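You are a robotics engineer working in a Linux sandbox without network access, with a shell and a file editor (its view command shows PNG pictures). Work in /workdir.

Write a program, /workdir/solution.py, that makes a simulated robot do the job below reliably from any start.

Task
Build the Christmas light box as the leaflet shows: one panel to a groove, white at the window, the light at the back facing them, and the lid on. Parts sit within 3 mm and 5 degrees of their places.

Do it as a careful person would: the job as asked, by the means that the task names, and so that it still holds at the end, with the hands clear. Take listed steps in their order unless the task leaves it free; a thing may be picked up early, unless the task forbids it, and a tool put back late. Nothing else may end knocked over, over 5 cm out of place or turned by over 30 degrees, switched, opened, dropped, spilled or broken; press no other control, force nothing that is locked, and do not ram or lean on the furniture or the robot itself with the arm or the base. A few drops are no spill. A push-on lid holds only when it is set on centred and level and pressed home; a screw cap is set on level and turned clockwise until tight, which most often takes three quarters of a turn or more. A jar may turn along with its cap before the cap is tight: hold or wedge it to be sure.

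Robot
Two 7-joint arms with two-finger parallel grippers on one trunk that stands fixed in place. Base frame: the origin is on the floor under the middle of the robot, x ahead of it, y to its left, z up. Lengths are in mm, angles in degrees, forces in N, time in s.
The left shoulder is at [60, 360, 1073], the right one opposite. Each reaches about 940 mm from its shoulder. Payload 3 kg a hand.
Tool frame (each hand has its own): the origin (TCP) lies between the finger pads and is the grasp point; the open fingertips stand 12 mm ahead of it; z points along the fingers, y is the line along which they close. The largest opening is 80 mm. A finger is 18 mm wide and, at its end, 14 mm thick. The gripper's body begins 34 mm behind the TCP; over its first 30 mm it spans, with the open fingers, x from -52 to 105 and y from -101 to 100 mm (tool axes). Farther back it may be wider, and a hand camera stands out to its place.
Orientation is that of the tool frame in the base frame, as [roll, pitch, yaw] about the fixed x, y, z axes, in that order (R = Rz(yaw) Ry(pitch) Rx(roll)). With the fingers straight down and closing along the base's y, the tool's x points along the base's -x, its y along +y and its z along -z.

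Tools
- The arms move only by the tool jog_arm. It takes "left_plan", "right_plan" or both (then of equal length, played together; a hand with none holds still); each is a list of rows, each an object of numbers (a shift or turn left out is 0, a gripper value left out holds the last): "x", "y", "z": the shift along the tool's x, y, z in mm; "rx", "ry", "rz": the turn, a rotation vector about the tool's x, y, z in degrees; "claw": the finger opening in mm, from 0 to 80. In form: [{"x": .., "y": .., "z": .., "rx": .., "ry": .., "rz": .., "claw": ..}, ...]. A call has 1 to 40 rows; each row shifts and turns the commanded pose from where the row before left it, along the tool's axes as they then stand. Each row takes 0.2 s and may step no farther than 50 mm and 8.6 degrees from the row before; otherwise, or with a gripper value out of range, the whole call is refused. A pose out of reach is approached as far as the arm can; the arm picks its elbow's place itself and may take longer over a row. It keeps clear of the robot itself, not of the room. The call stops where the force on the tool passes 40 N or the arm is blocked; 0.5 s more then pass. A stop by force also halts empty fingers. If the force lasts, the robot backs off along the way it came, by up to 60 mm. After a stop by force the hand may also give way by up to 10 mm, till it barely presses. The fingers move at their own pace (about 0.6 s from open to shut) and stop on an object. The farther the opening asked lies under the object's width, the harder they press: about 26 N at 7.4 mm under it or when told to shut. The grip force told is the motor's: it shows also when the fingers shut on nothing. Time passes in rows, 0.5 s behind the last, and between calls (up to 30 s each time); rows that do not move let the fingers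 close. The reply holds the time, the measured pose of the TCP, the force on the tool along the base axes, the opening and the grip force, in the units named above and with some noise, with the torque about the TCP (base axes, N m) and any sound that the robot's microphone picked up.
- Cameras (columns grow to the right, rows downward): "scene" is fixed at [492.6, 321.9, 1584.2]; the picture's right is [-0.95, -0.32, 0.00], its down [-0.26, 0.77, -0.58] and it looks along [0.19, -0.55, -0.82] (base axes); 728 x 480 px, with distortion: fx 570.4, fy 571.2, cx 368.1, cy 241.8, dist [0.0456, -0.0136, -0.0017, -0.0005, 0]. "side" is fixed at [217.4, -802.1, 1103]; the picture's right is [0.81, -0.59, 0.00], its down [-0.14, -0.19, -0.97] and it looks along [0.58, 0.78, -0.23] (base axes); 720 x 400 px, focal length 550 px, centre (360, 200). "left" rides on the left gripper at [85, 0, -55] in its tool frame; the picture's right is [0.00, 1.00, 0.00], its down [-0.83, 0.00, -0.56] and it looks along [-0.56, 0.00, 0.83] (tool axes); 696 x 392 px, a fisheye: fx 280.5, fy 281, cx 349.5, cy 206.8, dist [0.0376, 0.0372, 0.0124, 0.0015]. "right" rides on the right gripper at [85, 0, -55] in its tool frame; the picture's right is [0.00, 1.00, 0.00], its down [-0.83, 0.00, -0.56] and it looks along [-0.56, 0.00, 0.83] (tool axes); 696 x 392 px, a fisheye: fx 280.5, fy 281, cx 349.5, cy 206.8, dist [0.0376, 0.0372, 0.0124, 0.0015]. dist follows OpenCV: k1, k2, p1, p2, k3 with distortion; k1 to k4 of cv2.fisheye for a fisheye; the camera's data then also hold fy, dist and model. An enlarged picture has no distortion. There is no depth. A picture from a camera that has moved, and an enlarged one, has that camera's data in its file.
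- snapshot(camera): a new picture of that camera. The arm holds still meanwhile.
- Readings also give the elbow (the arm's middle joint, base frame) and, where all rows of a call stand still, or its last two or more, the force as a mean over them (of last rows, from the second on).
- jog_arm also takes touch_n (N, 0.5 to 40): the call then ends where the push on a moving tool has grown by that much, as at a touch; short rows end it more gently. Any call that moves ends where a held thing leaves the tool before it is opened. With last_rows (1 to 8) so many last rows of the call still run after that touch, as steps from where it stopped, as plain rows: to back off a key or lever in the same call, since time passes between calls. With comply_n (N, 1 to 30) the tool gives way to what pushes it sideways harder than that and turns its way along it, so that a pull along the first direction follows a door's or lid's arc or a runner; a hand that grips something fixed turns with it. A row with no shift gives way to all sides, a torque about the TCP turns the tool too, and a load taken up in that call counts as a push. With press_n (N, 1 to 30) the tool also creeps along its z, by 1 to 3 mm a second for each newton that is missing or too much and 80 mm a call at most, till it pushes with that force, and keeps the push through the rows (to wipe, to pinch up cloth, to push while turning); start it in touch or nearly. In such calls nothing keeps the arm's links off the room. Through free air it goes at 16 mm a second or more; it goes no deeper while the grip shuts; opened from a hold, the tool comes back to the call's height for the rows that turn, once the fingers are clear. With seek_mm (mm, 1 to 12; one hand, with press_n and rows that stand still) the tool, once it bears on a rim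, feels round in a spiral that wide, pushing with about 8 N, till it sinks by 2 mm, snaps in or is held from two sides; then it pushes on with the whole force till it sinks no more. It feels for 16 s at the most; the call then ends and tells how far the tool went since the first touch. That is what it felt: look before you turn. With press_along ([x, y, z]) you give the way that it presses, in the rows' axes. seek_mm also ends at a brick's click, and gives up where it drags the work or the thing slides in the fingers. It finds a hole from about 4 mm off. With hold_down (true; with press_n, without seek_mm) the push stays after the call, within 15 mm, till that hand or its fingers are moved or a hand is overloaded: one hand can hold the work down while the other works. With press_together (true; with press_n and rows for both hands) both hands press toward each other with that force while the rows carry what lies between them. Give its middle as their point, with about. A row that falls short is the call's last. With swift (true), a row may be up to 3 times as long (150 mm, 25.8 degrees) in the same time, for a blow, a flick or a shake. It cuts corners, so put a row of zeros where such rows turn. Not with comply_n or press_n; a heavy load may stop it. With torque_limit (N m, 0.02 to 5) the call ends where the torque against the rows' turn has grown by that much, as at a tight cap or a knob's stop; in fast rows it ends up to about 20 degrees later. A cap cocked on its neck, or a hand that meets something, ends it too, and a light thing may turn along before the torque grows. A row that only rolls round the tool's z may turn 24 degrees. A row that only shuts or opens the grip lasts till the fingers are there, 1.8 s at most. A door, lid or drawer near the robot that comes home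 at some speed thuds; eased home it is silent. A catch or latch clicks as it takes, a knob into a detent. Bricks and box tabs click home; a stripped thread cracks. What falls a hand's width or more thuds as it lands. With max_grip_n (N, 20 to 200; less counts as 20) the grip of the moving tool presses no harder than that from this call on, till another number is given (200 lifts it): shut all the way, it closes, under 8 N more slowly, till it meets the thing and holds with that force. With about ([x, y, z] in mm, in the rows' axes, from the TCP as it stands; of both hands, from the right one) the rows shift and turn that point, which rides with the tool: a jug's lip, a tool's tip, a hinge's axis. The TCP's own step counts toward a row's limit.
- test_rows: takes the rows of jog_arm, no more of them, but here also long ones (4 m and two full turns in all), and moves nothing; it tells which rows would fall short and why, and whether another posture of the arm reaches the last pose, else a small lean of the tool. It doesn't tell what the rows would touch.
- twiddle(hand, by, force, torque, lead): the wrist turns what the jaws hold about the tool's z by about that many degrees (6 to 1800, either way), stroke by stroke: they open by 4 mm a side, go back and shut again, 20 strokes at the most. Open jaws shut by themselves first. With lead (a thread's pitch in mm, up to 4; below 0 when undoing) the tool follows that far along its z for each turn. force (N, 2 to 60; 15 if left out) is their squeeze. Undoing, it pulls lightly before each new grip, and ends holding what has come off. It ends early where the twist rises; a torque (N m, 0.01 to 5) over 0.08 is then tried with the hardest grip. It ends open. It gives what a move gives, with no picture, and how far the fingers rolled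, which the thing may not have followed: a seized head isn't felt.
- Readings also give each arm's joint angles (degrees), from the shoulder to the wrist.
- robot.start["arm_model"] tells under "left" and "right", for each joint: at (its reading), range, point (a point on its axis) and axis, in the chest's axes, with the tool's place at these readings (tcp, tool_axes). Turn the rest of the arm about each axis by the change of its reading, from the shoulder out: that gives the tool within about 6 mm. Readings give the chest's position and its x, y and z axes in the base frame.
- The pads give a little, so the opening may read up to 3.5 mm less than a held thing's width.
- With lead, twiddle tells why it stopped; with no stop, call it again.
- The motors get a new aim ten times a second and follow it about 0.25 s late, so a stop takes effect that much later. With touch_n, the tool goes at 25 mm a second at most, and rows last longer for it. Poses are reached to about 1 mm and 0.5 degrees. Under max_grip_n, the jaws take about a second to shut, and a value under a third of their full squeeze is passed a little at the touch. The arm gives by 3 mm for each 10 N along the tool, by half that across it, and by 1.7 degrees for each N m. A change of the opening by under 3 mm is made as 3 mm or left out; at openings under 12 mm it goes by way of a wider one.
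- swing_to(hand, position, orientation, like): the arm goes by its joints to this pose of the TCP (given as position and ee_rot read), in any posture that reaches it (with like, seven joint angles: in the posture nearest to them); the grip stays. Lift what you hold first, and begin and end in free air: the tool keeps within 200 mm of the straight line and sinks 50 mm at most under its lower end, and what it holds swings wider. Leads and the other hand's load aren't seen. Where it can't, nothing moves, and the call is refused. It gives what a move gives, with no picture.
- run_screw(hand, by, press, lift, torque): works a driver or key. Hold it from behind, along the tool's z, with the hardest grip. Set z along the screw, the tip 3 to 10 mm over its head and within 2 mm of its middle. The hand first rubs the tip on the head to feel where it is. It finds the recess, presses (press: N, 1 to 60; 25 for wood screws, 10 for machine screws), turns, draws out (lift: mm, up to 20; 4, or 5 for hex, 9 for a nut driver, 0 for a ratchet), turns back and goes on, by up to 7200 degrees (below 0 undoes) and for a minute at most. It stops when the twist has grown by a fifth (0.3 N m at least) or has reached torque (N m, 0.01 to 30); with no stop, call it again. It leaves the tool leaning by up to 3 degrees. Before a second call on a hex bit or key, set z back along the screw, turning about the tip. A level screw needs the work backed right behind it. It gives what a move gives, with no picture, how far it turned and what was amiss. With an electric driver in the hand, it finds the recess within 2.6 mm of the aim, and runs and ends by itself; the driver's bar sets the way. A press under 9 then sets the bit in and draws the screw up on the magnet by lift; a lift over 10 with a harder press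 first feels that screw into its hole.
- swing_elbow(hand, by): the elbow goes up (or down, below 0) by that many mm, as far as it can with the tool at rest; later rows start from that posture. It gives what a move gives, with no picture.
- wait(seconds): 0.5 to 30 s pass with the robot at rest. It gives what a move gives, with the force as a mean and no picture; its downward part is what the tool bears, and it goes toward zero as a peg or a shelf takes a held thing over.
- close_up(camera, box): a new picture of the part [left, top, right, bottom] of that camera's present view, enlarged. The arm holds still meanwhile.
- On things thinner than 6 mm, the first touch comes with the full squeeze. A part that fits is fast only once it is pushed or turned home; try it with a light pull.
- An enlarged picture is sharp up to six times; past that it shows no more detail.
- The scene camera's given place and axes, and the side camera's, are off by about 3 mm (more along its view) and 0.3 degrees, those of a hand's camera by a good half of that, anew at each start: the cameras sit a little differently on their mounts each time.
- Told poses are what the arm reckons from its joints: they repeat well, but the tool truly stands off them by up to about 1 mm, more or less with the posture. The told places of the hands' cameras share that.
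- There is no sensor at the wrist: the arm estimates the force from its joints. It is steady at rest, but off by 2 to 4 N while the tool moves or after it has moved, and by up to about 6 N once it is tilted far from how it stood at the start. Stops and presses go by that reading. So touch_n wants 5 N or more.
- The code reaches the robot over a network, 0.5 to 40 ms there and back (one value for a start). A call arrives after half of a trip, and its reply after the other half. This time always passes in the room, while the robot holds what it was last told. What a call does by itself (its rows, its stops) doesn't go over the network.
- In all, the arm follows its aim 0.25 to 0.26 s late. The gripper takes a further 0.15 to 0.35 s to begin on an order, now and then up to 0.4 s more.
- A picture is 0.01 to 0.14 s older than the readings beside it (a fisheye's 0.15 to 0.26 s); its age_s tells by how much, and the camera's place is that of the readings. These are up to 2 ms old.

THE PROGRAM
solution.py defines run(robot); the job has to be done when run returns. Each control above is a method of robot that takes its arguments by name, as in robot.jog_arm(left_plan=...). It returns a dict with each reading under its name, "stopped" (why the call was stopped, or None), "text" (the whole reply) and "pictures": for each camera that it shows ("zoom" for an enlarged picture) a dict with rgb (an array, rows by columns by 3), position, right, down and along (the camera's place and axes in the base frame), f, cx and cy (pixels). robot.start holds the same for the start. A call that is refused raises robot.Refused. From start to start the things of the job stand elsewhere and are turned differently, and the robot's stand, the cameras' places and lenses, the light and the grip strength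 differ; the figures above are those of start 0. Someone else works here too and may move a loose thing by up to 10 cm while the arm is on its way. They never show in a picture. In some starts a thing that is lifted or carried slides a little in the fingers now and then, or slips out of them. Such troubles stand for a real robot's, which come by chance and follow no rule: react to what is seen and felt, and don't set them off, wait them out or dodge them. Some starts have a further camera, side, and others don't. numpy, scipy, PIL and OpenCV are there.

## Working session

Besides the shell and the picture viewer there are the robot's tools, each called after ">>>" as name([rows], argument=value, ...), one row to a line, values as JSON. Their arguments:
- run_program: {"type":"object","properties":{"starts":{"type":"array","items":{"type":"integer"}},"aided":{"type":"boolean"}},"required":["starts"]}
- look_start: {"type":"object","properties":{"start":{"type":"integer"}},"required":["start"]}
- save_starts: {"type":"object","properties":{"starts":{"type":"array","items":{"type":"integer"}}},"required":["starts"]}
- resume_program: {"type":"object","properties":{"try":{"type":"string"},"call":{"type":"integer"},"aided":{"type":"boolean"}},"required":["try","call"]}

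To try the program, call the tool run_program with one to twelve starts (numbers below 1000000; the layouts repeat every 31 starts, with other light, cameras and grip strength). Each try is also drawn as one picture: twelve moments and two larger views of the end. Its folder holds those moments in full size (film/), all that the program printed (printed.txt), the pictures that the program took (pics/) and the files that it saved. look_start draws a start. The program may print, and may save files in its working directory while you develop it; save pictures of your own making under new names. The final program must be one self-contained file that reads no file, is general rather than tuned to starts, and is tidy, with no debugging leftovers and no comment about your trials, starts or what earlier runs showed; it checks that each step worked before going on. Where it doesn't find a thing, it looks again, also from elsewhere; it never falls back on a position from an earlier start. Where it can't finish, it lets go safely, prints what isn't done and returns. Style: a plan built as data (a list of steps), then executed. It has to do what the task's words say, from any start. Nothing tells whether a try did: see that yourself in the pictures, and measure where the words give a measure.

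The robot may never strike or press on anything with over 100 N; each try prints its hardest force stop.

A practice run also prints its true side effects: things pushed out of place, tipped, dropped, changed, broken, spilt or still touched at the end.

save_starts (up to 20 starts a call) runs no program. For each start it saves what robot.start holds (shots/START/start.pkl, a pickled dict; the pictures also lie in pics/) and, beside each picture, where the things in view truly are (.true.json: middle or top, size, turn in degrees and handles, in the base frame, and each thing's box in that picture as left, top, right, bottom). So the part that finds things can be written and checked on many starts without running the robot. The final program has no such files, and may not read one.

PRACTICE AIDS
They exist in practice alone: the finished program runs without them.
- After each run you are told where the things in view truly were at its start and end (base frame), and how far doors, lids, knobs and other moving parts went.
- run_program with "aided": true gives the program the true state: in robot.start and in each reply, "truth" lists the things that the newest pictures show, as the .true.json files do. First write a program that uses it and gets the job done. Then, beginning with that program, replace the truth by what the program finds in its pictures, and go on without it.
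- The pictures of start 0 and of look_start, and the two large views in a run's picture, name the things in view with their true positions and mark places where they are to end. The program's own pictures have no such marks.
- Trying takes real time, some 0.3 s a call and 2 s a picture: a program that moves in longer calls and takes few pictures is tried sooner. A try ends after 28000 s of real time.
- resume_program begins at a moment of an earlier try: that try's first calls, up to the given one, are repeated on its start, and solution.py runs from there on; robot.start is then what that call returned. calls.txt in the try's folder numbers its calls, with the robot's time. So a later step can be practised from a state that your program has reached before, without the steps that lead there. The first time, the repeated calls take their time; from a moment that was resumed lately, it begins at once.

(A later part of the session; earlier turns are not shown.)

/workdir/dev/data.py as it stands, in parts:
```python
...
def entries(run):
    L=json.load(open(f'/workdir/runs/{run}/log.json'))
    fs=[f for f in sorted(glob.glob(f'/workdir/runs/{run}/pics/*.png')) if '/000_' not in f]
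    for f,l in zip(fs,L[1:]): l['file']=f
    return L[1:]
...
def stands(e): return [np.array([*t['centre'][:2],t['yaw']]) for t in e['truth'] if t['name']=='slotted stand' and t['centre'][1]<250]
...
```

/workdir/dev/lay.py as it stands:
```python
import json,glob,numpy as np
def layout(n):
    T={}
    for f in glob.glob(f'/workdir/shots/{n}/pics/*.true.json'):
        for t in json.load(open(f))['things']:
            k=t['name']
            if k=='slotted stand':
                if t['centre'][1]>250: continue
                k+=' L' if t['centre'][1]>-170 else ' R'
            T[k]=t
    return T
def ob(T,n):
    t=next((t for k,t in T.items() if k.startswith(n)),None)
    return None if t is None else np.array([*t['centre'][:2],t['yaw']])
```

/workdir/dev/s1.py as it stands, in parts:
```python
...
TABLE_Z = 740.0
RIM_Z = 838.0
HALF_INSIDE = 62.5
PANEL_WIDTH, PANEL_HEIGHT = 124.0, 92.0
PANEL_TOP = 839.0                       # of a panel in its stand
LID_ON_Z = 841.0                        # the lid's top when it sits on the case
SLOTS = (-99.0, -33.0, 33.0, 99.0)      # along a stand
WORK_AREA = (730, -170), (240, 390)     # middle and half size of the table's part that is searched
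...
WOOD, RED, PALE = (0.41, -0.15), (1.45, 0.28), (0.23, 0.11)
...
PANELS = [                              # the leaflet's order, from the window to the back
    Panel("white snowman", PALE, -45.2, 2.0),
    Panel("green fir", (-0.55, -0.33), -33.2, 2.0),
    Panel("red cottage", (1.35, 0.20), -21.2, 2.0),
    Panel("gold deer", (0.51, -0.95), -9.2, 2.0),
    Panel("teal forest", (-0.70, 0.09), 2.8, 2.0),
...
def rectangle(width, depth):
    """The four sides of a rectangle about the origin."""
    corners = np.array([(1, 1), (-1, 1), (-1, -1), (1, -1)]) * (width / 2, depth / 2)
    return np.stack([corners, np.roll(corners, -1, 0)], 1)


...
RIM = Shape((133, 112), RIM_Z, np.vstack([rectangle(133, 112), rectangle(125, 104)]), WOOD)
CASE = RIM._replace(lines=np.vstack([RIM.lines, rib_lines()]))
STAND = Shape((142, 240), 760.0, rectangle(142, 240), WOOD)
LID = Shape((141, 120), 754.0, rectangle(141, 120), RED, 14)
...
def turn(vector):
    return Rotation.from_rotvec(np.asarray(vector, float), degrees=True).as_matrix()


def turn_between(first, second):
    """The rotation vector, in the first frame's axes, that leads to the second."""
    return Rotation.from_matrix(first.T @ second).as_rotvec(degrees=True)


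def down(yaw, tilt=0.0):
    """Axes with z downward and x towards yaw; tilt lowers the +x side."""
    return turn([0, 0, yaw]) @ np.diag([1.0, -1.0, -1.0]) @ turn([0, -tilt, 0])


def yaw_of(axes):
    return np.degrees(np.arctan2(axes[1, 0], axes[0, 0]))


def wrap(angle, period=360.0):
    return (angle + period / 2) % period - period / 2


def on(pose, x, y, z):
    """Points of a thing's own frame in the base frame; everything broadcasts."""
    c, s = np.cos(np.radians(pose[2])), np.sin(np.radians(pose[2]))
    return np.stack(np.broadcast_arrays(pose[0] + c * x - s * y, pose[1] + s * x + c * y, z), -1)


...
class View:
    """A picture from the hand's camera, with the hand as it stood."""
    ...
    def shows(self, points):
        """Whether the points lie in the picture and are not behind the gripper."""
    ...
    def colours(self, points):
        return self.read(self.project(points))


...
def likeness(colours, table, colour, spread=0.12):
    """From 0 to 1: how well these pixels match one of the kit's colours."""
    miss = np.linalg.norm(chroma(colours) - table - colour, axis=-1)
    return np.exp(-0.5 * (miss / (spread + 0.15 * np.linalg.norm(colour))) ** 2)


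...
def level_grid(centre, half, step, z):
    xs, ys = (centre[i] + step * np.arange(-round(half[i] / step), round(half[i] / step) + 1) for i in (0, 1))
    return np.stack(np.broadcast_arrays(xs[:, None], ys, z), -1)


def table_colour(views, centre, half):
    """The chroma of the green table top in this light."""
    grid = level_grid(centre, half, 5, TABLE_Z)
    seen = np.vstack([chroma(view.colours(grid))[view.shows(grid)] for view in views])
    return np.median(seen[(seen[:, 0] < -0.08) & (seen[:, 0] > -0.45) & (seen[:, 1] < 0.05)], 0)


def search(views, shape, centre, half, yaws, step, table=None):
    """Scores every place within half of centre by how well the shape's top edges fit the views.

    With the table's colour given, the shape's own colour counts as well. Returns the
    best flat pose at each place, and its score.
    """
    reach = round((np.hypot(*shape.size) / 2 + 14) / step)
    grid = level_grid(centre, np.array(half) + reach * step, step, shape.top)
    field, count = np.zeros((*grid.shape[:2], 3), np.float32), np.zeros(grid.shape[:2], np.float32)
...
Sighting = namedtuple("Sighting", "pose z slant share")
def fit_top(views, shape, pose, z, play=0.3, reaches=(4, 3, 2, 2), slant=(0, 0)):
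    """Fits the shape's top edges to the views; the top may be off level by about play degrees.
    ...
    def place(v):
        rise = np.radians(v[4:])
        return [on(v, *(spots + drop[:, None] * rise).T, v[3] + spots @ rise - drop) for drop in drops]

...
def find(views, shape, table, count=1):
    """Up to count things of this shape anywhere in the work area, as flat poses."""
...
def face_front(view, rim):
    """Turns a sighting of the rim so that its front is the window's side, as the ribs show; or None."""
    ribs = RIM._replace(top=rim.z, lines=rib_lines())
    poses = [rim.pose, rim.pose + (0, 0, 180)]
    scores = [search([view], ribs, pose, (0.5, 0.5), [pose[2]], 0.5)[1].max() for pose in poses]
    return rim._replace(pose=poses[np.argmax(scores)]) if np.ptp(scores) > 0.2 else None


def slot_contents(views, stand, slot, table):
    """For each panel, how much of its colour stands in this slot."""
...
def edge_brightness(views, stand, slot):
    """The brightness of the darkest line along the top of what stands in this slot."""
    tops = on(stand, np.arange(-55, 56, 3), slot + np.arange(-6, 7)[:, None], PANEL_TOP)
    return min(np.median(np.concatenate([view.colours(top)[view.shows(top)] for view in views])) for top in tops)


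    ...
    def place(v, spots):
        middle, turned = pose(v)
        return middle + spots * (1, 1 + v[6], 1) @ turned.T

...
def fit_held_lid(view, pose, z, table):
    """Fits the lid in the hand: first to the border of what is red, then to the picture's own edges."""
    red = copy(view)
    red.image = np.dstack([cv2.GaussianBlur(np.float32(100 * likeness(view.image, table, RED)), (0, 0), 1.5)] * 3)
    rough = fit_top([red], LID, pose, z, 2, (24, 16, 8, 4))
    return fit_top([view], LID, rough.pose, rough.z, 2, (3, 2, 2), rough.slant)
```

View /workdir/w/a.png

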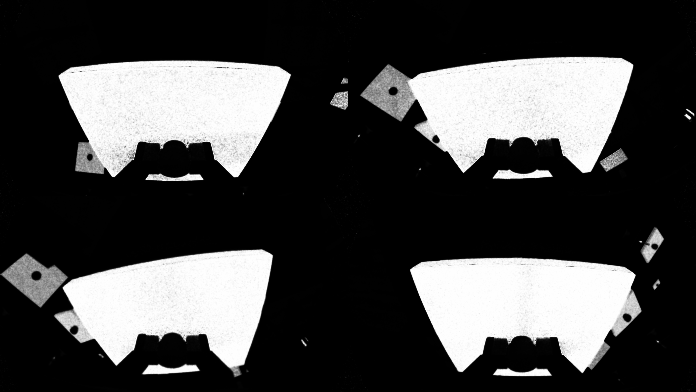

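```bash
cd /workdir; python - <<'E'
s=open('/workdir/dev/s1.py').read()
a=s.index('    rough = fit_top([red]')
s=s[:a]+'''    starts = [Sighting(pose, z, (0, 0), 0)] + [fit_top([red], LID, pose, z - sag, 2, (24, 16, 8, 4)) for sag in (0, 4, 8)]
    return max((fit_top([view], LID, start.pose, start.z, 2, (3, 2, 2), start.slant) for start in starts),
               key=lambda sighting: sighting.share)
'''
open('/workdir/dev/s1.py','w').write(s)
E
cat > dev/s2.py <<'E'


# ---------------------------------------------------------------------------- the arms

SHOULDER = np.array([60.0, -360.0, 1073.0])     # of the right arm, which does the work
TOUCH = 8                                       # N; a push that ends a careful move


class Setback(Exception):
    """A step did not work out. It is tried again after a fresh look at the table."""


def spare_reach(position, axes):
    """How much farther the right arm could still stretch in this pose."""
    wrist = position - 207 * axes[:, 2] - SHOULDER
    ahead = wrist @ axes[:, 2]
    return 719.4 - np.hypot(np.sqrt(wrist @ wrist - ahead ** 2) - 88, ahead)


def wrist_yaw(position, axes):
    """The hand's yaw, counted on from the middle of the gap in the last joint's range; and that middle."""
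    gap = np.degrees(np.arctan2(*(position - SHOULDER)[1::-1])) + 45
    return gap + (yaw_of(axes) - gap) % 360, gap


def reaches(position, axes, spare):
    yaw, gap = wrist_yaw(position, axes)
    return spare_reach(position, axes) >= spare and abs(yaw - gap - 180) <= 158 - spare / 2


def within_reach(position, axes, spare=10):
    """The pose, drawn towards the shoulder where the arm is too short for it."""
    back = (SHOULDER - position) * (1, 1, 0)
    return position + back / np.linalg.norm(back) * max(0, spare - spare_reach(position, axes)), axes


class Arm:
    def __init__(self, robot, side):
        self.robot, self.side = robot, side
        self.read(robot.start)

    def read(self, reply):
        self.position = np.array(reply[f"{self.side}_position"], float)
        self.axes = Rotation.from_euler("xyz", reply[f"{self.side}_ee_rot"], degrees=True).as_matrix()
        self.opening = reply[f"{self.side}_width"]

    def jog(self, rows, **options):
        """Plays the rows; returns why they were stopped, or None."""
        for first in range(0, len(rows), 40):
            reply = self.robot.jog_arm(**{f"{self.side}_plan": rows[first:first + 40]}, **options)
            self.read(reply)
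            if reply["stopped"]:
                return reply["stopped"]
        return None

    def rows(self, way, step, swing):
        """Rows through these poses, of at most step mm and swing degrees each."""
        rows, position, axes = [], self.position, self.axes
        for goal, goal_axes in way:
            shift, twist = goal - position, turn_between(axes, goal_axes)
            count = int(max(np.linalg.norm(shift) / step, np.linalg.norm(twist) / swing)) + 1
            for done in range(count):
                row = np.append(shift @ axes @ turn(twist * done / count), twist) / count
                rows.append(dict(zip(("x", "y", "z", "rx", "ry", "rz"), row.tolist())))
            position, axes = goal, goal_axes
        return rows

    def move(self, *way, step=40, swing=8, claw=None, **options):
        rows = self.rows(way, step, swing) + [{"x": 0}]
        if claw is not None:
            rows[0]["claw"] = claw
        stop = self.jog(rows, **options)
        if stop:
            raise Setback(stop)
        if np.linalg.norm(self.position - way[-1][0]) > 6:
            raise Setback("the hand did not get to its place")

    def feel(self, *way, step=4, swing=2, force=TOUCH):
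        """Moves slowly until the hand meets something; tells whether it did."""
        return bool(self.jog(self.rows(way, step, swing), touch_n=force))

    def travel(self, position, axes, height, step=40, claw=None):
        """Rises to height, crosses over, turning the way round that the wrist allows, and comes down."""
        ends = [(self.position, self.axes), (position, axes)]
        marks = np.array([[*place[:2], max(place[2], height), wrist_yaw(place, frame)[0],
                           *turn_between(down(yaw_of(frame)), frame)] for place, frame in ends])
        change = marks[1] - marks[0]
        count = int(max(np.linalg.norm(change[:3]) / (step - 2), np.linalg.norm(change[3:]) / 7.5)) + 1
        way = [(mark[:3], down(mark[3]) @ turn(mark[4:])) for mark in np.linspace(*marks, count + 1)]
        self.move(way[0], *(within_reach(*pose, 4) for pose in way[1:]), (position, axes), step=step, claw=claw)

    def rise(self, height, **options):
        self.move((np.append(self.position[:2], max(height, self.position[2])), self.axes), **options)

    def grip(self, opening):
        self.jog([{"claw": opening}])

    def look(self, box=None):
        """A picture from the hand's camera; with a box, that part of it enlarged."""
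        if box is None:
            picture = self.robot.snapshot(camera=self.side)["pictures"][self.side]
        else:
            picture = self.robot.close_up(camera=self.side, box=box)["pictures"]["zoom"]
        return View(picture, self.position, self.axes, self.opening)


# ---------------------------------------------------------------------------- poses of the hand

TILT = 10                   # of the hand on a panel: gains reach and shows the camera the panel's near edge
ROLL = 4.5                  # of a panel on its way in, so that one corner enters first
PANEL_GRIP_Z = 830.0
KNOB_GRIP_Z = 767.0
CLEAR_Z = 900.0             # the empty hand passes over everything at this height
CARRY_Z = 950.0             # and a held panel at this
RELEASE_Z = 854.0           # the fingertips stay just over the rim and the other panels
STRIP_BOX = [150, 0, 546, 392]      # the part of the picture with the held panel and the case

# A held thing's middle and axes in the hand's frame.
Hold = namedtuple("Hold", "centre axes")
PANEL_HOLD = Hold(turn([0, TILT, 0])[:, 2] * (PANEL_GRIP_Z - PANEL_TOP + PANEL_HEIGHT / 2), turn([0, TILT, 0]))

# Places to slide a thing by: x, y and z on it, and the hand's yaw and tilt there.
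CASE_GRIPS = [(x, y, 832, yaw + flip, 0) for flip in (0, 180)
              for x, y, yaw in [(0, -54, 0), (0, 54, 0), (-61.5, -3, 90), (61.5, -3, 90)]]


def hand_on(pose, x, y, z, yaw=0, tilt=0):
    return on(pose, x, y, z), down(pose[2] + yaw, tilt)


def hand_holding(hold, centre, axes):
    """The hand's pose that gives the held thing this middle and these axes."""
    hand = axes @ hold.axes.T
    return centre - hand @ hold.centre, hand


def over_groove(case, rim, groove, hold, inset, height, roll):
    """The hand's pose with the panel's near bottom corner inset from the wall and at height over the rim."""
    axes = down(case[2], roll)
    corner = on(case, HALF_INSIDE - inset, groove, rim + height)
    return hand_holding(hold, corner - axes @ (PANEL_WIDTH / 2, 0, PANEL_HEIGHT / 2), axes)


def case_in_reach(case, panels, spare):
    """Whether these panels and the lid can be put in place with the case standing so."""
    poses = [over_groove(case, RIM_Z, panel.groove, PANEL_HOLD, 0, height, roll)
             for panel in panels[:1] + panels[-1:] for height, roll in ((14, ROLL), (-70, 0))]
    return all(reaches(*pose, spare) for pose in poses + [(on(case, 0, 0, CLEAR_Z), down(180))])


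def slots_in_reach(stand, slots, spare):
    return all(reaches(*hand_on(stand, 0, slot, z, 0, TILT), spare) for slot in slots for z in (PANEL_GRIP_Z, CARRY_Z))


def corners(pose, size):
    return on(pose, *rectangle(*size)[:, 0].T, 0)


def clearance(first, second):
    """How far apart two footprints, each a flat pose and a size, are at least."""
    gaps = []
    for (pose, size), other in ((first, second), (second, first)):
        spots = ((corners(*other) - (*pose[:2], 0)) @ down(pose[2]))[:, :2]
        gaps.append(np.maximum(spots.min(0), -spots.max(0)) - np.divide(size, 2))
    return np.max(gaps)


def plan_slide(pose, size, grips, others, turns, suits):
    """The shortest slide over the table to a pose that suits, as the hand's way and the goal; or None.

    The thing keeps off the others and comes no nearer to the leaflet that stands behind.
    """
    back = corners(pose, size)[:, 0].max() + 4
    needed = [min(5, clearance((pose, size), other) - 1) for other in others]
    shifts = np.array(list(product(range(-160, 1, 5), range(-70, 71, 5), turns)))
    for shift in shifts[np.linalg.norm(shifts * (1, 1.3, 1.3), axis=1).argsort()]:
        if not suits(pose + shift):
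            continue
        path = np.linspace(pose + shift, pose, 7)
        if all(corners(place, size)[:, 0].max() <= back
               and all(clearance((place, size), other) >= gap for other, gap in zip(others, needed)) for place in path):
            ways = [[hand_on(place, *grip) for place in path[::-1]] for grip in grips]
            ways = [way for way in ways if all(reaches(*hand, 8) for hand in way)]
            if ways:
                return max(ways, key=lambda way: spare_reach(*way[0])), pose + shift
    return None
E
cat > dev/t7.py <<'E'
import sys,time;sys.path.insert(0,'dev')
exec(open('dev/s1.py').read()+open('dev/s2.py').read())
import lay,data
np.set_printoptions(precision=0,suppress=True,linewidth=200)
for n in range(22):
    T=lay.layout(n);c=lay.ob(T,'light box case');l=lay.ob(T,'red light');st=[s for s in(lay.ob(T,'slotted stand L'),lay.ob(T,'slotted stand R')) if s is not None]
    if f'009_start{n}' in data.RUNS: st=sorted(data.stands(data.entries(f'009_start{n}')[5]),key=lambda s:-s[1])
    t0=time.time();txt=''
    if not case_in_reach(c,PANELS,8):
        p=plan_slide(c,CASE.size,CASE_GRIPS,[(l,LID.size)]+[(s,STAND.size) for s in st],range(-30,31,5),lambda q:case_in_reach(q,PANELS,12))
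        txt+='case %s'%(None if p is None else p[1]-c)
        if p: c2=p[1]
        else: c2=c
    else: c2=c
    for s in st:
        if not slots_in_reach(s,SLOTS,6):
            p=plan_slide(s,STAND.size,[(0,y,835,0,0) for y in SLOTS],[(l,LID.size),(c2,CASE.size)],[0],lambda q:slots_in_reach(q,SLOTS,12))
            txt+=' stand%s %s'%('LR'[int(s[1]<-170)],None if p is None else p[1]-s)
    print(n,c,len(st),txt,'%.1fs'%(time.time()-t0))
E
python dev/t7.py
```

```text
0 [ 819. -153. -130.] 2  standL [-35. -10.   0.] 0.0s
1 [ 783. -155.  -92.] 1  0.0s
2 [ 808. -201. -148.] 2  standL [-55.  -5.   0.] 0.0s
3 [ 800. -165.  -90.] 2 case [-5.  0.  0.] 0.0s
4 [ 796. -161.  -94.] 1  standR [-20.   0.   0.] 0.0s
5 [ 799. -141.   85.] 2 case [-25.   0.  25.] standL [-90. -20.   0.] 0.2s
6 [ 801. -151.   46.] 1 case [-35. -55. -30.] 0.7s
7 [ 783. -196.  -90.] 2  standL [-70. -20.   0.] 0.1s
8 [ 812. -147.  -78.] 2 case [-20. -10. -10.] standL [-115.  -20.    0.] 0.1s
9 [ 795. -169.  -89.] 1  0.0s
10 [ 795. -157.  -84.] 2 case [-5.  0. -5.] standL [-10.  -5.   0.] 0.0s
11 [ 856. -229.   91.] 2 case None standL [-55. -10.   0.] 2.6s
12 [ 799. -182. -115.] 2  standL [-30. -10.   0.] 0.0s
13 [ 812. -146.  -97.] 2 case [-10.  -5.  -5.] standL [-50.  -5.   0.] 0.0s
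14 [ 781. -190.   78.] 1 case [-10.  -5.  10.] standL [-25. -10.   0.] 0.0s
15 [ 814. -151.  -49.] 2 case [-30. -10. -30.] standL [-20.  -5.   0.] 0.2s
16 [ 840. -178.  -90.] 2 case None standL [-80. -25.   0.] 3.5s
17 [ 784. -163.  -92.] 1  standL [-40. -10.   0.] 0.0s
18 [ 790. -141. -105.] 1  0.0s
19 [ 795. -160.  -29.] 2 case [-35.   0. -25.] standL [-10.   0.   0.] standR [-20.   0.   0.] 0.2s
20 [ 797. -145.  -82.] 0 case [-10.   0.  -5.] 0.0s
21 [ 790. -167. -176.] 2  standL [-95. -30.   0.] 0.1s
```

```bash
cd /workdir; python - <<'E'
s=open('/workdir/dev/s2.py').read()
a=s.index('def plan_slide(')
s=s[:a]+'''def plan_slide(thing, grips, others, turns, suits, front):
    """The shortest slide over the table to a pose that suits, as the poses on the way and a grip; or None.

    The thing keeps off the others, stays well behind the table's front edge and comes no
    nearer to the leaflet.
    """
    pose, size = thing.footprint
    back = corners(pose, size)[:, 0].max() + 4
    needed = [(other.footprint, min(5, clearance(thing.footprint, other.footprint) - 1)) for other in others]
    shifts = np.array(list(product(range(-160, 1, 5), range(-70, 71, 5), turns)))
    for shift in shifts[np.linalg.norm(shifts * (1, 1.3, 1.5), axis=1).argsort()]:
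        path = np.linspace(pose, pose + shift, 7)
        if path[-1, 0] < front + min(size) / 4 or not suits(path[-1]):
            continue
        if all(corners(place, size)[:, 0].max() <= back
               and all(clearance((place, size), other) >= gap for other, gap in needed) for place in path[::-1]):
            usable = [grip for grip in grips if all(reaches(*hand_on(place, grip), 8) for place in path)]
            if usable:
                return path, max(usable, key=lambda grip: spare_reach(*hand_on(pose, grip)))
    return None
'''
a=s.index('# Places to slide');b=s.index('def hand_holding')
s=s[:a]+'''# Where the hand takes a thing: x, y, z and yaw in the thing's frame, the hand's tilt, the width between the fingers.
Grip = namedtuple("Grip", "x y z yaw tilt width")
CASE_GRIPS = [Grip(x, y, 832, yaw + flip, 0, width) for flip in (0, 180)
              for x, y, yaw, width in [(0, -54, 0, 4), (0, 54, 0, 4), (-61.5, -3, 90, 10), (61.5, -3, 90, 10)]]


def panel_grip(panel, slot):
    return Grip(0, slot, PANEL_GRIP_Z, 0, TILT, panel.thickness)


def hand_on(pose, grip, above=0):
    return on(pose, grip.x, grip.y, grip.z + above), down(pose[2] + grip.yaw, grip.tilt)


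'''+s[b:]
a=s.index('def slots_in_reach');b=s.index('def corners')
s=s[:a]+'''def panels_in_reach(stand, grips, spare):
    return all(reaches(*hand_on(stand, grip, above), spare) for grip in grips for above in (0, CARRY_Z - grip.z))


'''+s[b:]
open('/workdir/dev/s2.py','w').write(s)
s=open('/workdir/dev/s1.py').read()
s=s.replace('''def search(views''','''def table_front(views, table):
    """The x of the table's front edge."""
    grid = level_grid((600, WORK_AREA[0][1]), (150, 300), 3, TABLE_Z)
    green = np.max([likeness(view.colours(grid), table, (0, 0), 0.08) * view.shows(grid) for view in views], 0)
    return grid[np.argmax(green.mean(1) > 0.3), 0, 0]


def search(views''')
open('/workdir/dev/s1.py','w').write(s)
E
cat > dev/s3.py <<'E'


# ---------------------------------------------------------------------------- the job

PARKED = (430.0, 540.0, 1100.0)         # the left hand, out of the way
WITHDRAWN = (500.0, -370.0, 1080.0)     # the right hand, when all is done
OUTLOOKS = [((640, -380, 1080), -18), ((640, -170, 1080), -18), ((620, 30, 1080), -18),      # place and tilt
            ((720, 20, 1060), 0), ((750, -170, 1060), 0), ((750, -380, 1060), 0)]
OTHER_OUTLOOKS = [(0, 0, 0), (-30, 45, 20), (20, -45, 0), (-60, 0, 40)]                     # shifts of them

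# A panel's way into its groove, as inset, height and roll: the near corner goes in, slides up to
# the wall, the far corner follows, and the panel comes level.
ENTRY = [(2.5, -3.8, ROLL), (-0.8, -3.8, ROLL), (-1.0, -12, ROLL), (-1.0, -14, 0), (-1.0, -19, 0)]


class Thing:
    """Something on the table, as it was last seen."""

    def __init__(self, name, shape):
        self.name, self.shape = name, shape
        self.pose, self.z = None, shape.top
        self.home = None                # where it stood before the robot slid it

    @property
    def footprint(self):
        return self.pose, self.shape.size

    def found_at(self, pose):
        """Takes a pose whose yaw is known but for a half turn."""
        yaw = -90 if self.pose is None else self.pose[2]
        self.pose, self.z = np.append(pose[:2], yaw + wrap(pose[2] - yaw, 180)), self.shape.top

    def sight(self, view, half=10):
        """Brings the pose up to date from a close view."""
        sighting = track([view], self.shape, self.pose, half)
        if sighting.share < 0.62:
            raise Setback(f"the {self.name} is not where it was")
        self.pose, self.z = sighting.pose, sighting.z


class Job:
    def __init__(self, robot):
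        self.arm, self.left = Arm(robot, "right"), Arm(robot, "left")
        self.case, self.lid = Thing("case", CASE), Thing("lid", LID)
        self.stands = [Thing("right stand", STAND), Thing("left stand", STAND)]
        self.table = self.front = None  # the table's colour and its front edge
        self.slots = {}                 # the stand and the grip for each panel that is not in the case yet
        self.held = self.hold = None    # the panel or lid in the hand, and how it is held
        self.closed = False
        self.surveys = 0

    # -- finding things

    def park_left_hand(self):
        if self.left.position[1] < PARKED[1] - 90:
            self.left.rise(PARKED[2])
            self.left.move((np.array(PARKED), down(180)))

    def survey(self):
        """Looks over the whole table, each time from somewhat different places."""
        shift = np.array(OTHER_OUTLOOKS[self.surveys % len(OTHER_OUTLOOKS)], float)
        self.surveys += 1
        views = []
        for place, tilt in OUTLOOKS:
            self.arm.travel(place + shift, down(180, tilt), 1040, claw=None if self.held else 80)
            views.append(self.arm.look())
        self.table = table_colour(views, *WORK_AREA)
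        self.front = table_front(views, self.table)
        wanted = [(STAND, self.stands)] if self.closed else [(STAND, self.stands), (RIM, [self.case]), (LID, [self.lid])]
        for shape, things in wanted:
            poses = sorted(find(views, shape, self.table, len(things)), key=lambda pose: pose[1])
            if len(poses) < len(things):
                raise Setback(f"the {' or '.join(thing.name for thing in things)} is not to be seen")
            for thing, pose in zip(things, poses):
                thing.found_at(pose)
        return views

    def find_parts(self):
        views = self.survey()
        places = list(product(self.stands, SLOTS))
        merits = np.array([slot_contents(views, stand.pose, slot, self.table) for stand, slot in places]).T
        if merits.max(1).min() < 0.04:
            raise Setback("a panel is not to be seen")
        brightness = np.array([edge_brightness(views, stand.pose, slot) for stand, slot in places])
        merits[-1] *= np.median(brightness) / brightness        # of the two pale ones, the light has dark edges
        for panel, place in zip(PANELS, linear_sum_assignment(merits, maximize=True)[1]):
            self.slots[panel] = places[place][0], panel_grip(panel, places[place][1])

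    def inspect_case(self):
        """Measures the case from above and sees on which side its window is."""
        self.arm.travel(*within_reach(on(self.case.pose, 0, 0, 960), down(180)), CARRY_Z)
        view = self.arm.look()
        rim = face_front(view, track([view], RIM, self.case.pose, 14, 6))
        if rim is None:
            raise Setback("the case's grooves are not to be seen")
        self.case.pose = rim.pose
        self.case.sight(view)

    # -- taking hold and sliding

    def take_hold(self, thing, grip):
        """Looks at the thing from just above the grip, comes down on it gently and shuts the fingers."""
        self.arm.travel(*hand_on(thing.pose, grip, 60), CLEAR_Z, claw=grip.width + 32)
        thing.sight(self.arm.look())
        self.arm.move(hand_on(thing.pose, grip, 30))
        if self.arm.feel(hand_on(thing.pose, grip), step=10):
            raise Setback(f"the hand met something on its way down to the {thing.name}")
        self.arm.grip(0)
        if not self.grips(grip.width):
            raise Setback(f"the fingers closed to {self.arm.opening} mm, not on the {grip.width} mm expected")

    def grips(self, width):
        return max(0.6, width - 3.5) < self.arm.opening < width + 2

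    def slide(self, thing, plan):
        if plan is None:
            raise Setback(f"there is no room to slide the {thing.name}")
        path, grip = plan
        self.take_hold(thing, grip)
        if thing.home is None:
            thing.home = thing.pose
        self.arm.move(*(hand_on(pose, grip) for pose in np.linspace(thing.pose, path[-1], 5)), step=7, swing=2)
        thing.pose = path[-1]
        self.arm.grip(grip.width + 22)
        self.arm.move(hand_on(thing.pose, grip, 60))
        thing.sight(self.arm.look(), 16)

    def knob_grip(self):
        """The grip on the lid's knob that faces most nearly ahead and keeps the hand's body off the case."""
        def merit(yaw):
            body = np.append(on((*self.lid.pose[:2], yaw), 26.5, 0, 0)[:2], yaw), (157, 202)
            return min(10, clearance(body, self.case.footprint)) - abs(yaw - 180) / 30
        return Grip(0, 0, KNOB_GRIP_Z, max(range(105, 286, 15), key=merit) - self.lid.pose[2], 0, 21)

    def bring_case_in_reach(self):
        """Slides the case to where the arm can serve its grooves, and the lid out of its way first."""
        self.inspect_case()
        panels = [panel for panel in PANELS if panel in self.slots]
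        if case_in_reach(self.case.pose, panels, 8):
            return
        walls = [grip for grip in CASE_GRIPS if panels == PANELS or (grip.y > 0 and PANELS[-1] in panels)]
        plan = plan_slide(self.case, walls, self.stands, range(-60, 61, 5),
                          lambda pose: case_in_reach(pose, panels, 14), self.front)

        def lid_clear(pose, room=12):
            return all(clearance((place, CASE.size), (pose, LID.size)) >= room for place in plan[0][2:])

        if plan and not lid_clear(self.lid.pose, 3):
            self.slide(self.lid, plan_slide(self.lid, [self.knob_grip()], [self.case, *self.stands], [0], lid_clear, self.front))
        self.slide(self.case, plan)
        if not case_in_reach(self.case.pose, panels, 6):
            raise Setback("the case is still out of reach")

    def bring_stand_in_reach(self, stand):
        """Draws the stand nearer by one of its panels, more or less lengthwise."""
        grips = [grip for owner, grip in self.slots.values() if owner is stand]
        if panels_in_reach(stand.pose, grips, 7):
            return

        def suits(pose):
            return abs((pose - stand.pose) @ on((0, 0, pose[2]), 1, 0, 0)) <= 20 and panels_in_reach(pose, grips, 16)

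        others = [thing for thing in (self.case, self.lid, *self.stands) if thing is not stand]
        self.slide(stand, plan_slide(stand, [grip._replace(z=836, tilt=0) for grip in grips], others, [0], suits, self.front))
        if not panels_in_reach(stand.pose, grips, 5):
            raise Setback(f"the {stand.name} is still out of reach")

    def push_stand_back(self, stand):
        """Pushes a stand that was drawn nearer back to its place, with both fingertips on its front."""
        if stand.home is None or stand.home[0] - stand.pose[0] < 20:
            return
        grip = Grip(0, -STAND.size[1] / 2 - 9, 758, -90, 0, 0)
        self.arm.travel(*hand_on(stand.pose, grip._replace(y=-60), 160), CLEAR_Z, claw=80)
        stand.sight(self.arm.look())
        before = grip._replace(y=grip.y - 12)
        self.arm.move(hand_on(stand.pose, before, 130), hand_on(stand.pose, before, 30))
        if self.arm.feel(hand_on(stand.pose, before), step=10):
            raise Setback(f"the hand met something in front of the {stand.name}")
        self.arm.move(hand_on(stand.pose, grip), hand_on(stand.home, grip), hand_on(stand.home, before), step=7, swing=2)
        stand.pose = stand.home
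        self.arm.move(hand_on(stand.pose, before, 130), hand_on(stand.pose, grip._replace(y=-60), 160))
        stand.sight(self.arm.look(), 25)

    # -- the panels

    def put_panel_in(self, panel):
        if not self.held:
            if not case_in_reach(self.case.pose, [panel], 2):
                self.bring_case_in_reach()
            self.take_panel(panel)
        self.line_up(panel)
        if self.arm.feel(*(self.over_groove(panel, *mark) for mark in ENTRY)):
            raise Setback("the panel caught on the case")
        before = self.hold
        self.sight_panel(self.arm.look(STRIP_BOX), panel, foot_seen=False)
        if np.linalg.norm(turn_between(before.axes, self.hold.axes)) > 5:
            raise Setback("the panel turned in the fingers")
        self.hold = before
        if self.arm.feel((np.append(self.arm.position[:2], RELEASE_Z), self.arm.axes), step=10, force=12):
            raise Setback("the panel stuck in its groove")
        self.arm.grip(panel.thickness + 14)
        self.held = None
        del self.slots[panel]

    def take_panel(self, panel):
        stand, grip = self.slots[panel]
        if not panels_in_reach(stand.pose, [grip], 2):
            self.bring_stand_in_reach(stand)
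        self.take_hold(stand, grip)
        self.held, self.hold = panel, PANEL_HOLD
        self.arm.rise(CARRY_Z, step=25)

    def over_groove(self, panel, inset, height, roll):
        return over_groove(self.case.pose, self.case.z, panel.groove, self.hold, inset, height, roll)

    def line_up(self, panel):
        """Hovers over the groove until two looks in a row agree on the way in."""
        self.arm.travel(*self.over_groove(panel, 2.5, 15, ROLL), CARRY_Z, step=30)
        last = None
        for _ in range(5):
            view = self.arm.look(STRIP_BOX)
            self.sight_panel(view, panel)
            self.case.sight(view)
            position, axes = self.over_groove(panel, 2.5, 8, ROLL)
            corner = position + axes @ (50, 0, 90)
            if last and np.linalg.norm(corner - last[0]) < 1.5 and np.linalg.norm(turn_between(last[1], axes)) < 1.2:
                return
            last = corner, axes
            self.arm.move((position, axes), step=10, swing=3)
        raise Setback("the looks at the panel over its groove do not agree")

    def sight_panel(self, view, panel, foot_seen=True):
        """Measures how the panel lies between the pads now."""
        axes = self.arm.axes @ turn([0, turn_between(np.eye(3), self.hold.axes)[1], 0])
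        centre = self.arm.position + self.arm.axes @ (self.hold.centre * (1, 0, 1))
        centre, axes, share = fit_held_panel(view, panel, centre, axes, foot_seen)
        if share < 0.45:
            raise Setback("the panel is not to be seen in the hand")
        self.hold = Hold((centre - self.arm.position) @ self.arm.axes, self.arm.axes.T @ axes)

    def check_panel(self, panel):
        self.arm.travel(*over_groove(self.case.pose, RIM_Z, panel.groove, PANEL_HOLD, 0, 14, 0), CLEAR_Z, claw=40)
        view = self.arm.look()
        self.case.sight(view)
        if groove_filling(view, self.case, panel, self.table) < 0.5:
            raise Setback("the panel is not to be seen in its groove")

    # -- the lid

    def put_lid_on(self):
        if not case_in_reach(self.case.pose, [], 2):
            self.bring_case_in_reach()
        grip = self.knob_grip()
        yaw = 200 + wrap(self.case.pose[2] + grip.yaw - 200, 180)
        self.arm.travel(on(self.case.pose, 0, 0, 925), down(yaw), CLEAR_Z, claw=53)
        self.case.sight(self.arm.look())
        self.arm.move((on(self.case.pose, 0, 0, 872), down(yaw)))
        self.case.sight(self.arm.look(), 4)     # from where the lid will be seen, so that the camera's errors cancel

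        self.take_hold(self.lid, grip)
        self.held = self.lid
        self.hold = Hold(np.array([0, 0, KNOB_GRIP_Z - LID.top]), self.arm.axes.T @ down(self.lid.pose[2]))
        self.arm.rise(890, step=20)
        self.sight_lid()
        flat = down(yaw - grip.yaw)

        def over_case(height):
            return hand_holding(self.hold, on(self.case.pose, 0, 0, self.case.z + LID_ON_Z - RIM_Z + height), flat)

        self.arm.travel(*over_case(22), 890, step=30)
        self.sight_lid()
        self.arm.move(over_case(16), step=4, swing=2)
        self.arm.feel(over_case(-5), step=1.5)
        if self.arm.position[2] > over_case(2.5)[0][2]:
            raise Setback("the lid came down on the rim")
        self.arm.jog([{"x": 0}] * 5, press_n=15)
        self.arm.grip(53)
        self.held, self.closed = None, True

    def sight_lid(self):
        """Measures how the lid hangs in the hand now."""
        centre, axes = self.arm.position + self.arm.axes @ self.hold.centre, self.arm.axes @ self.hold.axes
        lid = fit_held_lid(self.arm.look(), np.append(centre[:2], yaw_of(axes)), centre[2], self.table)
        if lid.share < 0.6:
            raise Setback("the lid is not to be seen in the hand")
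        axes = turn([0, 0, lid.pose[2]]) @ turn([lid.slant[1], -lid.slant[0], 0]) @ down(0)
        self.hold = Hold((on(lid.pose, 0, 0, lid.z) - self.arm.position) @ self.arm.axes, self.arm.axes.T @ axes)

    def check_lid(self):
        self.arm.travel(on(self.case.pose, 0, 0, 925), down(yaw_of(self.arm.axes)), CLEAR_Z)
        lid = track([self.arm.look()], LID._replace(top=LID_ON_Z), self.case.pose)
        if lid.share < 0.62 or abs(lid.z - self.case.z - LID_ON_Z + RIM_Z) > 4:
            raise Setback("the lid is not to be seen sitting on the case")

    # -- after a setback, and at the end

    def set_down(self):
        """Returns what the hand holds to where it came from."""
        thing, grip = (self.lid, self.knob_grip()) if self.held is self.lid else self.slots[self.held]
        self.arm.travel(*hand_on(thing.pose, grip, 110), CARRY_Z, step=30)
        self.arm.feel(hand_on(thing.pose, grip), step=5)
        self.arm.grip(grip.width + 32)
        self.held = None

    def get_clear(self):
        """Lifts the hand away from whatever it is at; it keeps hold only of a panel or the lid."""
        self.arm.jog([{"x": 0}])
        if self.held and not self.grips(21 if self.held is self.lid else self.held.thickness):
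            self.held = None
        if not self.held:
            self.arm.grip(min(80, self.arm.opening + 20))
        self.arm.rise(CARRY_Z, step=10)

    def regroup(self):
        self.get_clear()
        if self.held is self.lid:
            self.set_down()
        if self.slots or self.case.pose is not None:
            self.survey()

    def let_go(self):
        self.get_clear()
        if self.held:
            self.set_down()

    def withdraw(self):
        self.arm.travel(np.array(WITHDRAWN), down(180), CARRY_Z, claw=80)


# ---------------------------------------------------------------------------- the plan

ATTEMPTS = 4
Step = namedtuple("Step", "name action arguments", defaults=[()])


def carry_out(job, step):
    """Tries the step, with a fresh look after each setback; tells whether it worked."""
    for attempt in range(ATTEMPTS):
        try:
            if attempt:
                job.regroup()
            step.action(*step.arguments)
            return True
        except Setback as setback:
            print(f"Setback while trying to {step.name}: {setback}.")
    return False


def run(robot):
    job = Job(robot)
    building = [
        Step("move the left hand aside", job.park_left_hand),
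        Step("find the parts", job.find_parts),
        Step("bring the case within reach", job.bring_case_in_reach),
        *(Step(f"bring the {stand.name} within reach", job.bring_stand_in_reach, [stand]) for stand in job.stands),
        *(step for panel in PANELS for step in (
            Step(f"put the {panel.name} panel in", job.put_panel_in, [panel]),
            Step(f"see the {panel.name} panel in its groove", job.check_panel, [panel]))),
        Step("put the lid on", job.put_lid_on),
        Step("see the lid on the case", job.check_lid),
    ]
    tidying = [
        Step("let go", job.let_go),
        *(Step(f"push the {stand.name} back", job.push_stand_back, [stand]) for stand in job.stands),
        Step("withdraw the hand", job.withdraw),
    ]
    while building and carry_out(job, building[0]):
        building.pop(0)
    undone = building + [step for step in tidying if not carry_out(job, step)]
    print("Not done: " + "; ".join(step.name for step in undone) + "." if undone else "The light box is built.")
E
cat > dev/wrap.py <<'E'


# ======== development logging only
import json as _json, time as _time
_out = None; _LOG = []; _T = {}; _S = dict(n=0, pic=0, t=0)
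def _note(*a):
    with np.printoptions(precision=1, suppress=True, linewidth=250):
        _out.write("%3d %5.0f " % (_S['n'], _S['t']) + " ".join(("%.2f" % x if isinstance(x, float) else str(x)) for x in a) + "\n"); _out.flush()
class _Robot:
    def __init__(s, r): s._r = r; s.start = r.start; s.Refused = r.Refused; s._see(r.start)
    def _see(s, r):
        for t in r.get('truth') or []:
            n = t['name']
            if n == 'slotted stand':
                if t['centre'][1] > 250: continue
                n = 'left stand' if t['centre'][1] > -170 else 'right stand'
            _T[n] = t
        _S['t'] = r.get('time', _S['t'])
    def __getattr__(s, name):
        def call(**k):
            _S['n'] += 1; r = getattr(s._r, name)(**k); s._see(r)
            if r.get('pictures'): _S['pic'] = _S['n']
            if r.get('stopped'): _note('STOP', r['stopped'][:110], r.get('right_position'), r.get('right_contact_force'), r.get('right_width'))
            extra = [l[:150] for l in r['text'].split('\n') if name == 'jog_arm' and not l.startswith(('left', 'right', 'time', 'chest', 'stopped'))]
            if extra: _note('TEXT', extra)
            return r
        return call
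def _true(name):
    name = {'case': 'light box case', 'lid': 'red light'}.get(name, name)
    return next((t for k, t in _T.items() if k.startswith(name)), None)
def _log(tag, job_arm, **k):
    _LOG.append(dict(tag=tag, call=_S['pic'], truth=list(_T.values()), pos=job_arm.position, axes=job_arm.axes, w=job_arm.opening, **k))
    _json.dump(_LOG, open('log.json', 'w'), default=lambda a: a.tolist())
def _err(pose, t, per=360):
    return '' if t is None else np.array([pose[0] - t['centre'][0], pose[1] - t['centre'][1], wrap(pose[2] - t['yaw'], per)])
_run, _track, _fhp, _fhl, _gf, _co, _ps, _look = run, track, fit_held_panel, fit_held_lid, groove_filling, carry_out, plan_slide, Arm.look
def _look2(self, box=None):
    _S['arm'] = self; v = _look(self, box); _log('look', self); return v
Arm.look = _look2
def track(views, shape, pose, *a):
    s = _track(views, shape, pose, *a)
    name = 'lid' if shape.colour == RED else 'case' if shape.size == CASE.size else 'left stand' if pose[1] > -170 else 'right stand'
    _note('  track', name, s.pose, 'moved', s.pose - pose, 'err', _err(s.pose, _true(name), 180), 'dz %.1f' % (s.z - shape.top), s.share)
    _log('track', _S['arm'], name=name, pose=pose, got=s.pose, z=s.z, share=s.share); _S['last'] = s; return s
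def fit_held_panel(view, panel, centre, axes, foot_seen=True):
    c, q, share = _fhp(view, panel, centre, axes, foot_seen); t = _true(panel.name); A = _S['arm']
    _note('  held', panel.name[:5], 'foot' if foot_seen else 'in', 'rel', (c - A.position) @ A.axes - PANEL_HOLD.centre, turn_between(PANEL_HOLD.axes, A.axes.T @ q), share,
          '' if t is None else 'err %s tilt %.1f/%s' % (np.round((c - t['centre']) @ q, 1), np.degrees(np.arccos(-q[2, 2])), t['tilt']))
    _log('held', A, name=panel.name, centre=centre, paxes=axes, foot=foot_seen, got=c, gaxes=q, share=share); return c, q, share
def fit_held_lid(view, pose, z, table):
    s = _fhl(view, pose, z, table); A = _S['arm']
    _note('  heldlid', 'moved', s.pose - pose, 'dz %.1f' % (s.z - z), s.slant, s.share, 'err', _err(s.pose, _true('lid'), 180))
    _log('heldlid', A, pose=pose, z=z, table=table); return s
def groove_filling(view, case, panel, table):
    f = _gf(view, case, panel, table); t = _true(panel.name); c = _true('case')
    _note('  filling', f, '' if t is None else 'true %s tilt %s' % (np.round((np.array(t['centre']) - [*c['centre'][:2], 791]) @ turn([0, 0, c['yaw']]) - [0, panel.groove, 0], 1), t['tilt'])); return f
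def plan_slide(thing, *a):
    p = _ps(thing, *a); _note('  plan', thing.name, None if p is None else (p[0][-1] - p[0][0], tuple(p[1])), 'front', a[-1]); return p
def carry_out(job, step):
    _note(step.name); return _co(job, step)
_init = Setback.__init__
Setback.__init__ = lambda self, *a: (_note('SETBACK', *a), _init(self, *a))[1]
def run(robot):
    global _out
    _out = open('notes.txt', 'w'); _run(_Robot(robot)); _note('END')
E
cat > dev/mk.sh <<'E'
cd /workdir; cat dev/s1.py dev/s2.py dev/s3.py > dev/full.py; cat dev/full.py ${1:-dev/wrap.py} > solution.py; python -c "import solution"; rm -rf __pycache__
E
sh dev/mk.sh
cat > dev/t7.py <<'E'
import sys,time;sys.path.insert(0,'dev')
from full import *
import lay,data
np.set_printoptions(precision=0,suppress=True,linewidth=200)
class R: start={f'{h}_{k}':v for h in('left','right') for k,v in(('position',[500,0,1000]),('ee_rot',[180,0,180]),('width',80))}
def slide(self,thing,plan):
    global txt
    txt+=' %s %s'%(thing.name,None if plan is None else plan[0][-1]-plan[0][0])
    if plan: thing.pose=plan[0][-1]
Job.slide=slide;Job.inspect_case=lambda s:0
for n in range(22):
    T=lay.layout(n);c=lay.ob(T,'light box case');l=lay.ob(T,'red light');st=[lay.ob(T,'slotted stand R'),lay.ob(T,'slotted stand L')]
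    if f'009_start{n}' in data.RUNS: st=sorted(data.stands(data.entries(f'009_start{n}')[5]),key=lambda s:s[1])
    st=[s if s is not None else np.array(d) for s,d in zip(st,([720,c[1]-200,-90.],[720,c[1]+200,-90.]))]
    j=Job(R);j.case.pose=c;j.lid.pose=l;j.front=590 if n in(11,16) else 540
    for t,s in zip(j.stands,st): t.pose=s
    for k,(a,b) in enumerate([(1,0),(0,2),(0,0),(1,2),(1,1),(0,1),(1,3),(0,3)]): j.slots[PANELS[k]]=j.stands[a],panel_grip(PANELS[k],SLOTS[b])
    t0=time.time();txt=''
    try:
        j.bring_case_in_reach()
        for s in j.stands: j.bring_stand_in_reach(s)
    except Setback as e: txt+=' !! %s'%e
    print(n,c,txt,'%.1fs'%(time.time()-t0),j.knob_grip().yaw+j.lid.pose[2])
E
python dev/t7.py
```

```text
0 [ 819. -153. -130.]  left stand [-40. -10.   0.] 0.0s 180.0
1 [ 783. -155.  -92.]  left stand [-55. -20.   0.] 0.0s 180.0
2 [ 808. -201. -148.]  right stand [-10.   0.   0.] left stand [-60.  -5.   0.] 0.0s 180.0
3 [ 800. -165.  -90.]  case [-5.  0. -5.] 0.0s 180.0
4 [ 796. -161.  -94.]  right stand [-25.   0.   0.] left stand [-55. -15.   0.] 0.0s 180.0
5 [ 799. -141.   85.]  case [-35.  -5.  15.] left stand [-95. -20.   0.] 0.1s 180.0
6 [ 801. -151.   46.]  lid [-35.   0.   0.] case [-50. -15. -20.] left stand [-60. -15.   0.] 0.3s 180.0
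7 [ 783. -196.  -90.]  left stand [-90.   5.   0.] 0.0s 180.0
8 [ 812. -147.  -78.]  case [-25.   0. -10.] left stand [-120.  -15.    0.] 0.1s 180.0
9 [ 795. -169.  -89.]  0.0s 180.0
10 [ 795. -157.  -84.]  case [-5.  0. -5.] left stand [-15.  -5.   0.] 0.0s 180.0
11 [ 856. -229.   91.]  lid [-15. -10.   0.] case [-50. -15.  20.] left stand [-60. -10.   0.] 0.3s 180.0
12 [ 799. -182. -115.]  left stand [-35. -10.   0.] 0.0s 180.0
13 [ 812. -146.  -97.]  case [-15.   0.  -5.] left stand [-55.  -5.   0.] 0.0s 180.0
14 [ 781. -190.   78.]  case [-10.   0.  15.] left stand [-30. -10.   0.] 0.0s 180.0
15 [ 814. -151.  -49.]  lid [-15.   0.   0.] case [-45.   0. -20.] left stand [-25.  -5.   0.] 0.3s 180.0
16 [ 840. -178.  -90.]  lid [-35.   5.   0.] case [-35.  -5. -10.] left stand [-85. -20.   0.] 0.2s 180.0
17 [ 784. -163.  -92.]  left stand [-45. -10.   0.] 0.0s 180.0
18 [ 790. -141. -105.]  left stand [-65. -15.   0.] 0.0s 180.0
19 [ 795. -160.  -29.]  lid [-25.   0.   0.] case [-45. -10.  -5.] right stand [-25.   0.   0.] left stand [-15.   0.   0.] 0.2s 180.0
20 [ 797. -145.  -82.]  case [-10.  -5.  -5.] left stand [-60. -20.   0.] 0.0s 180.0
21 [ 790. -167. -176.]  left stand [-100.  -30.    0.] 0.0s 180.0
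```

>>> run_program(starts=[31,37], aided=true)

```text
start 31: the program ran to its end; ended at 204 s after 130 calls; force stops 0; side effects: none; picture: runs/010_start31/film.png
truly, at the start (base frame, mm): light box case middle [819.0, -153.0, 789.0], turned -130.0 degrees; white snowman panel middle [617.0, 61.0, 793.0], turned -100.0 degrees; green fir panel middle [714.0, -337.0, 793.0], turned -86.0 degrees; red cottage panel middle [582.0, -347.0, 793.0], turned -86.0 degrees; gold deer panel middle [747.0, 38.0, 793.0], turned -100.0 degrees; teal forest panel middle [682.0, 49.0, 793.0], turned -100.0 degrees; purple mountain panel middle [648.0, -342.0, 793.0], turned -86.0 degrees; blue sky panel middle [812.0, 27.0, 793.0], turned -100.0 degrees; light panel middle [782.0, -333.0, 793.0], turned -86.0 degrees; red light box lid middle [631.0, -170.0, 757.0], turned -85.0 degrees; tiny present middle [610.0, 230.0, 754.0], turned -90.0 degrees; slotted stand middle [717.0, 43.0, 750.0], turned -100.0 degrees; model lamp post middle [675.0, 230.0, 775.0], turned -90.0 degrees; battery tea light middle [610.0, 300.0, 760.0], turned -90.0 degrees; gold tree middle [745.0, 230.0, 777.0], turned -90.0 degrees; snowman figure middle [680.0, 305.0, 770.0], turned -90.0 degrees
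truly, at the end (base frame, mm): light box case middle [815.0, -153.0, 789.0], turned -128.0 degrees; white snowman panel middle [581.0, 52.0, 799.0], turned -100.0 degrees; green fir panel middle [714.0, -337.0, 793.0], turned -86.0 degrees; red cottage panel middle [582.0, -347.0, 793.0], turned -86.0 degrees; gold deer panel middle [708.0, 33.0, 793.0], turned -100.0 degrees; teal forest panel middle [644.0, 44.0, 793.0], turned -100.0 degrees; purple mountain panel middle [648.0, -342.0, 793.0], turned -86.0 degrees; blue sky panel middle [773.0, 22.0, 793.0], turned -100.0 degrees; light panel middle [782.0, -333.0, 793.0], turned -86.0 degrees; red light box lid middle [631.0, -170.0, 757.0], turned -85.0 degrees; slotted stand middle [683.0, -340.0, 750.0], turned -86.0 degrees; low wall middle [707.0, 675.0, 774.0], turned -90.0 degrees
Setback while trying to put the white snowman panel in: the panel caught on the case.
Setback while trying to put the white snowman panel in: the panel caught on the case.
Setback while trying to put the white snowman panel in: the panel caught on the case.
Setback while trying to put the white snowman panel in: the panel caught on the case.
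Setback while trying to push the left stand back: the hand did not get to its place.
Setback while trying to push the left stand back: the hand did not get to its place.
Setback while trying to push the left stand back: the hand did not get to its place.
Setback while trying to push the left stand back: the hand did not get to its place.
Not done: put the white snowman panel in; see the white snowman panel in its groove; put the green fir panel in; see the green fir panel in its groove; put the red cottage panel in; see the red cottage panel in its groove; put the gold deer panel in; see the gold deer panel in its groove; put the teal forest panel in; see the teal forest panel in its groove; put the purple mountain panel in; see the purple mountain panel in its groove; put the blue sky panel in; see the blue sky panel in its groove; put the light panel in; see the light panel in its groove; put the lid on; see the lid on the case; push the left stand back.

start 37: the program ran to its end; ended at 435 s after 277 calls; force stops 0; side effects: none; picture: runs/010_start37/film.png
truly, at the start (base frame, mm): light box case middle [801.0, -151.0, 789.0], turned 46.0 degrees; white snowman panel middle [613.0, 80.0, 793.0], turned -104.0 degrees; green fir panel middle [758.0, -368.0, 793.0], turned -97.0 degrees; red cottage panel middle [627.0, -353.0, 793.0], turned -97.0 degrees; gold deer panel middle [741.0, 48.0, 793.0], turned -104.0 degrees; teal forest panel middle [677.0, 64.0, 793.0], turned -104.0 degrees; purple mountain panel middle [692.0, -360.0, 793.0], turned -97.0 degrees; blue sky panel middle [805.0, 32.0, 793.0], turned -104.0 degrees; light panel middle [826.0, -376.0, 793.0], turned -97.0 degrees; red light box lid middle [619.0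, -167.0, 757.0], turned 73.0 degrees; slotted stand middle [711.0, 56.0, 750.0], turned -104.0 degrees; tiny present middle [610.0, 230.0, 754.0], turned -90.0 degrees; model lamp post middle [675.0, 230.0, 775.0], turned -90.0 degrees; gold tree middle [745.0, 230.0, 777.0], turned -90.0 degrees; battery tea light middle [610.0, 300.0, 760.0], turned -90.0 degrees; snowman figure middle [680.0, 305.0, 770.0], turned -90.0 degrees
truly, at the end (base frame, mm): light box case middle [773.0, -158.0, 789.0], turned 28.0 degrees; white snowman panel middle [794.0, -198.0, 791.0], turned 28.0 degrees; green fir panel middle [788.0, -187.0, 791.0], turned 28.0 degrees; red cottage panel middle [782.0, -177.0, 791.0], turned 27.0 degrees; gold deer panel middle [777.0, -166.0, 791.0], turned 28.0 degrees; teal forest panel middle [771.0, -156.0, 791.0], turned 28.0 degrees; purple mountain panel middle [766.0, -145.0, 791.0], turned 28.0 degrees; blue sky panel middle [760.0, -134.0, 791.0], turned 28.0 degrees; light panel middle [752.0, -120.0, 791.0], turned 28.0 degrees; red light box lid middle [772.0, -158.0, 844.0], turned 28.0 degrees; slotted stand middle [727.0, -365.0, 750.0], turned -97.0 degrees; low wall middle [707.0, 675.0, 774.0], turned -90.0 degrees
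Setback while trying to put the white snowman panel in: the panel caught on the case.
Setback while trying to put the red cottage panel in: the looks at the panel over its groove do not agree.
Setback while trying to put the red cottage panel in: the hand did not get to its place.
Setback while trying to put the red cottage panel in: the hand did not get to its place.
Setback while trying to see the lid on the case: the hand did not get to its place.
The light box is built.
```

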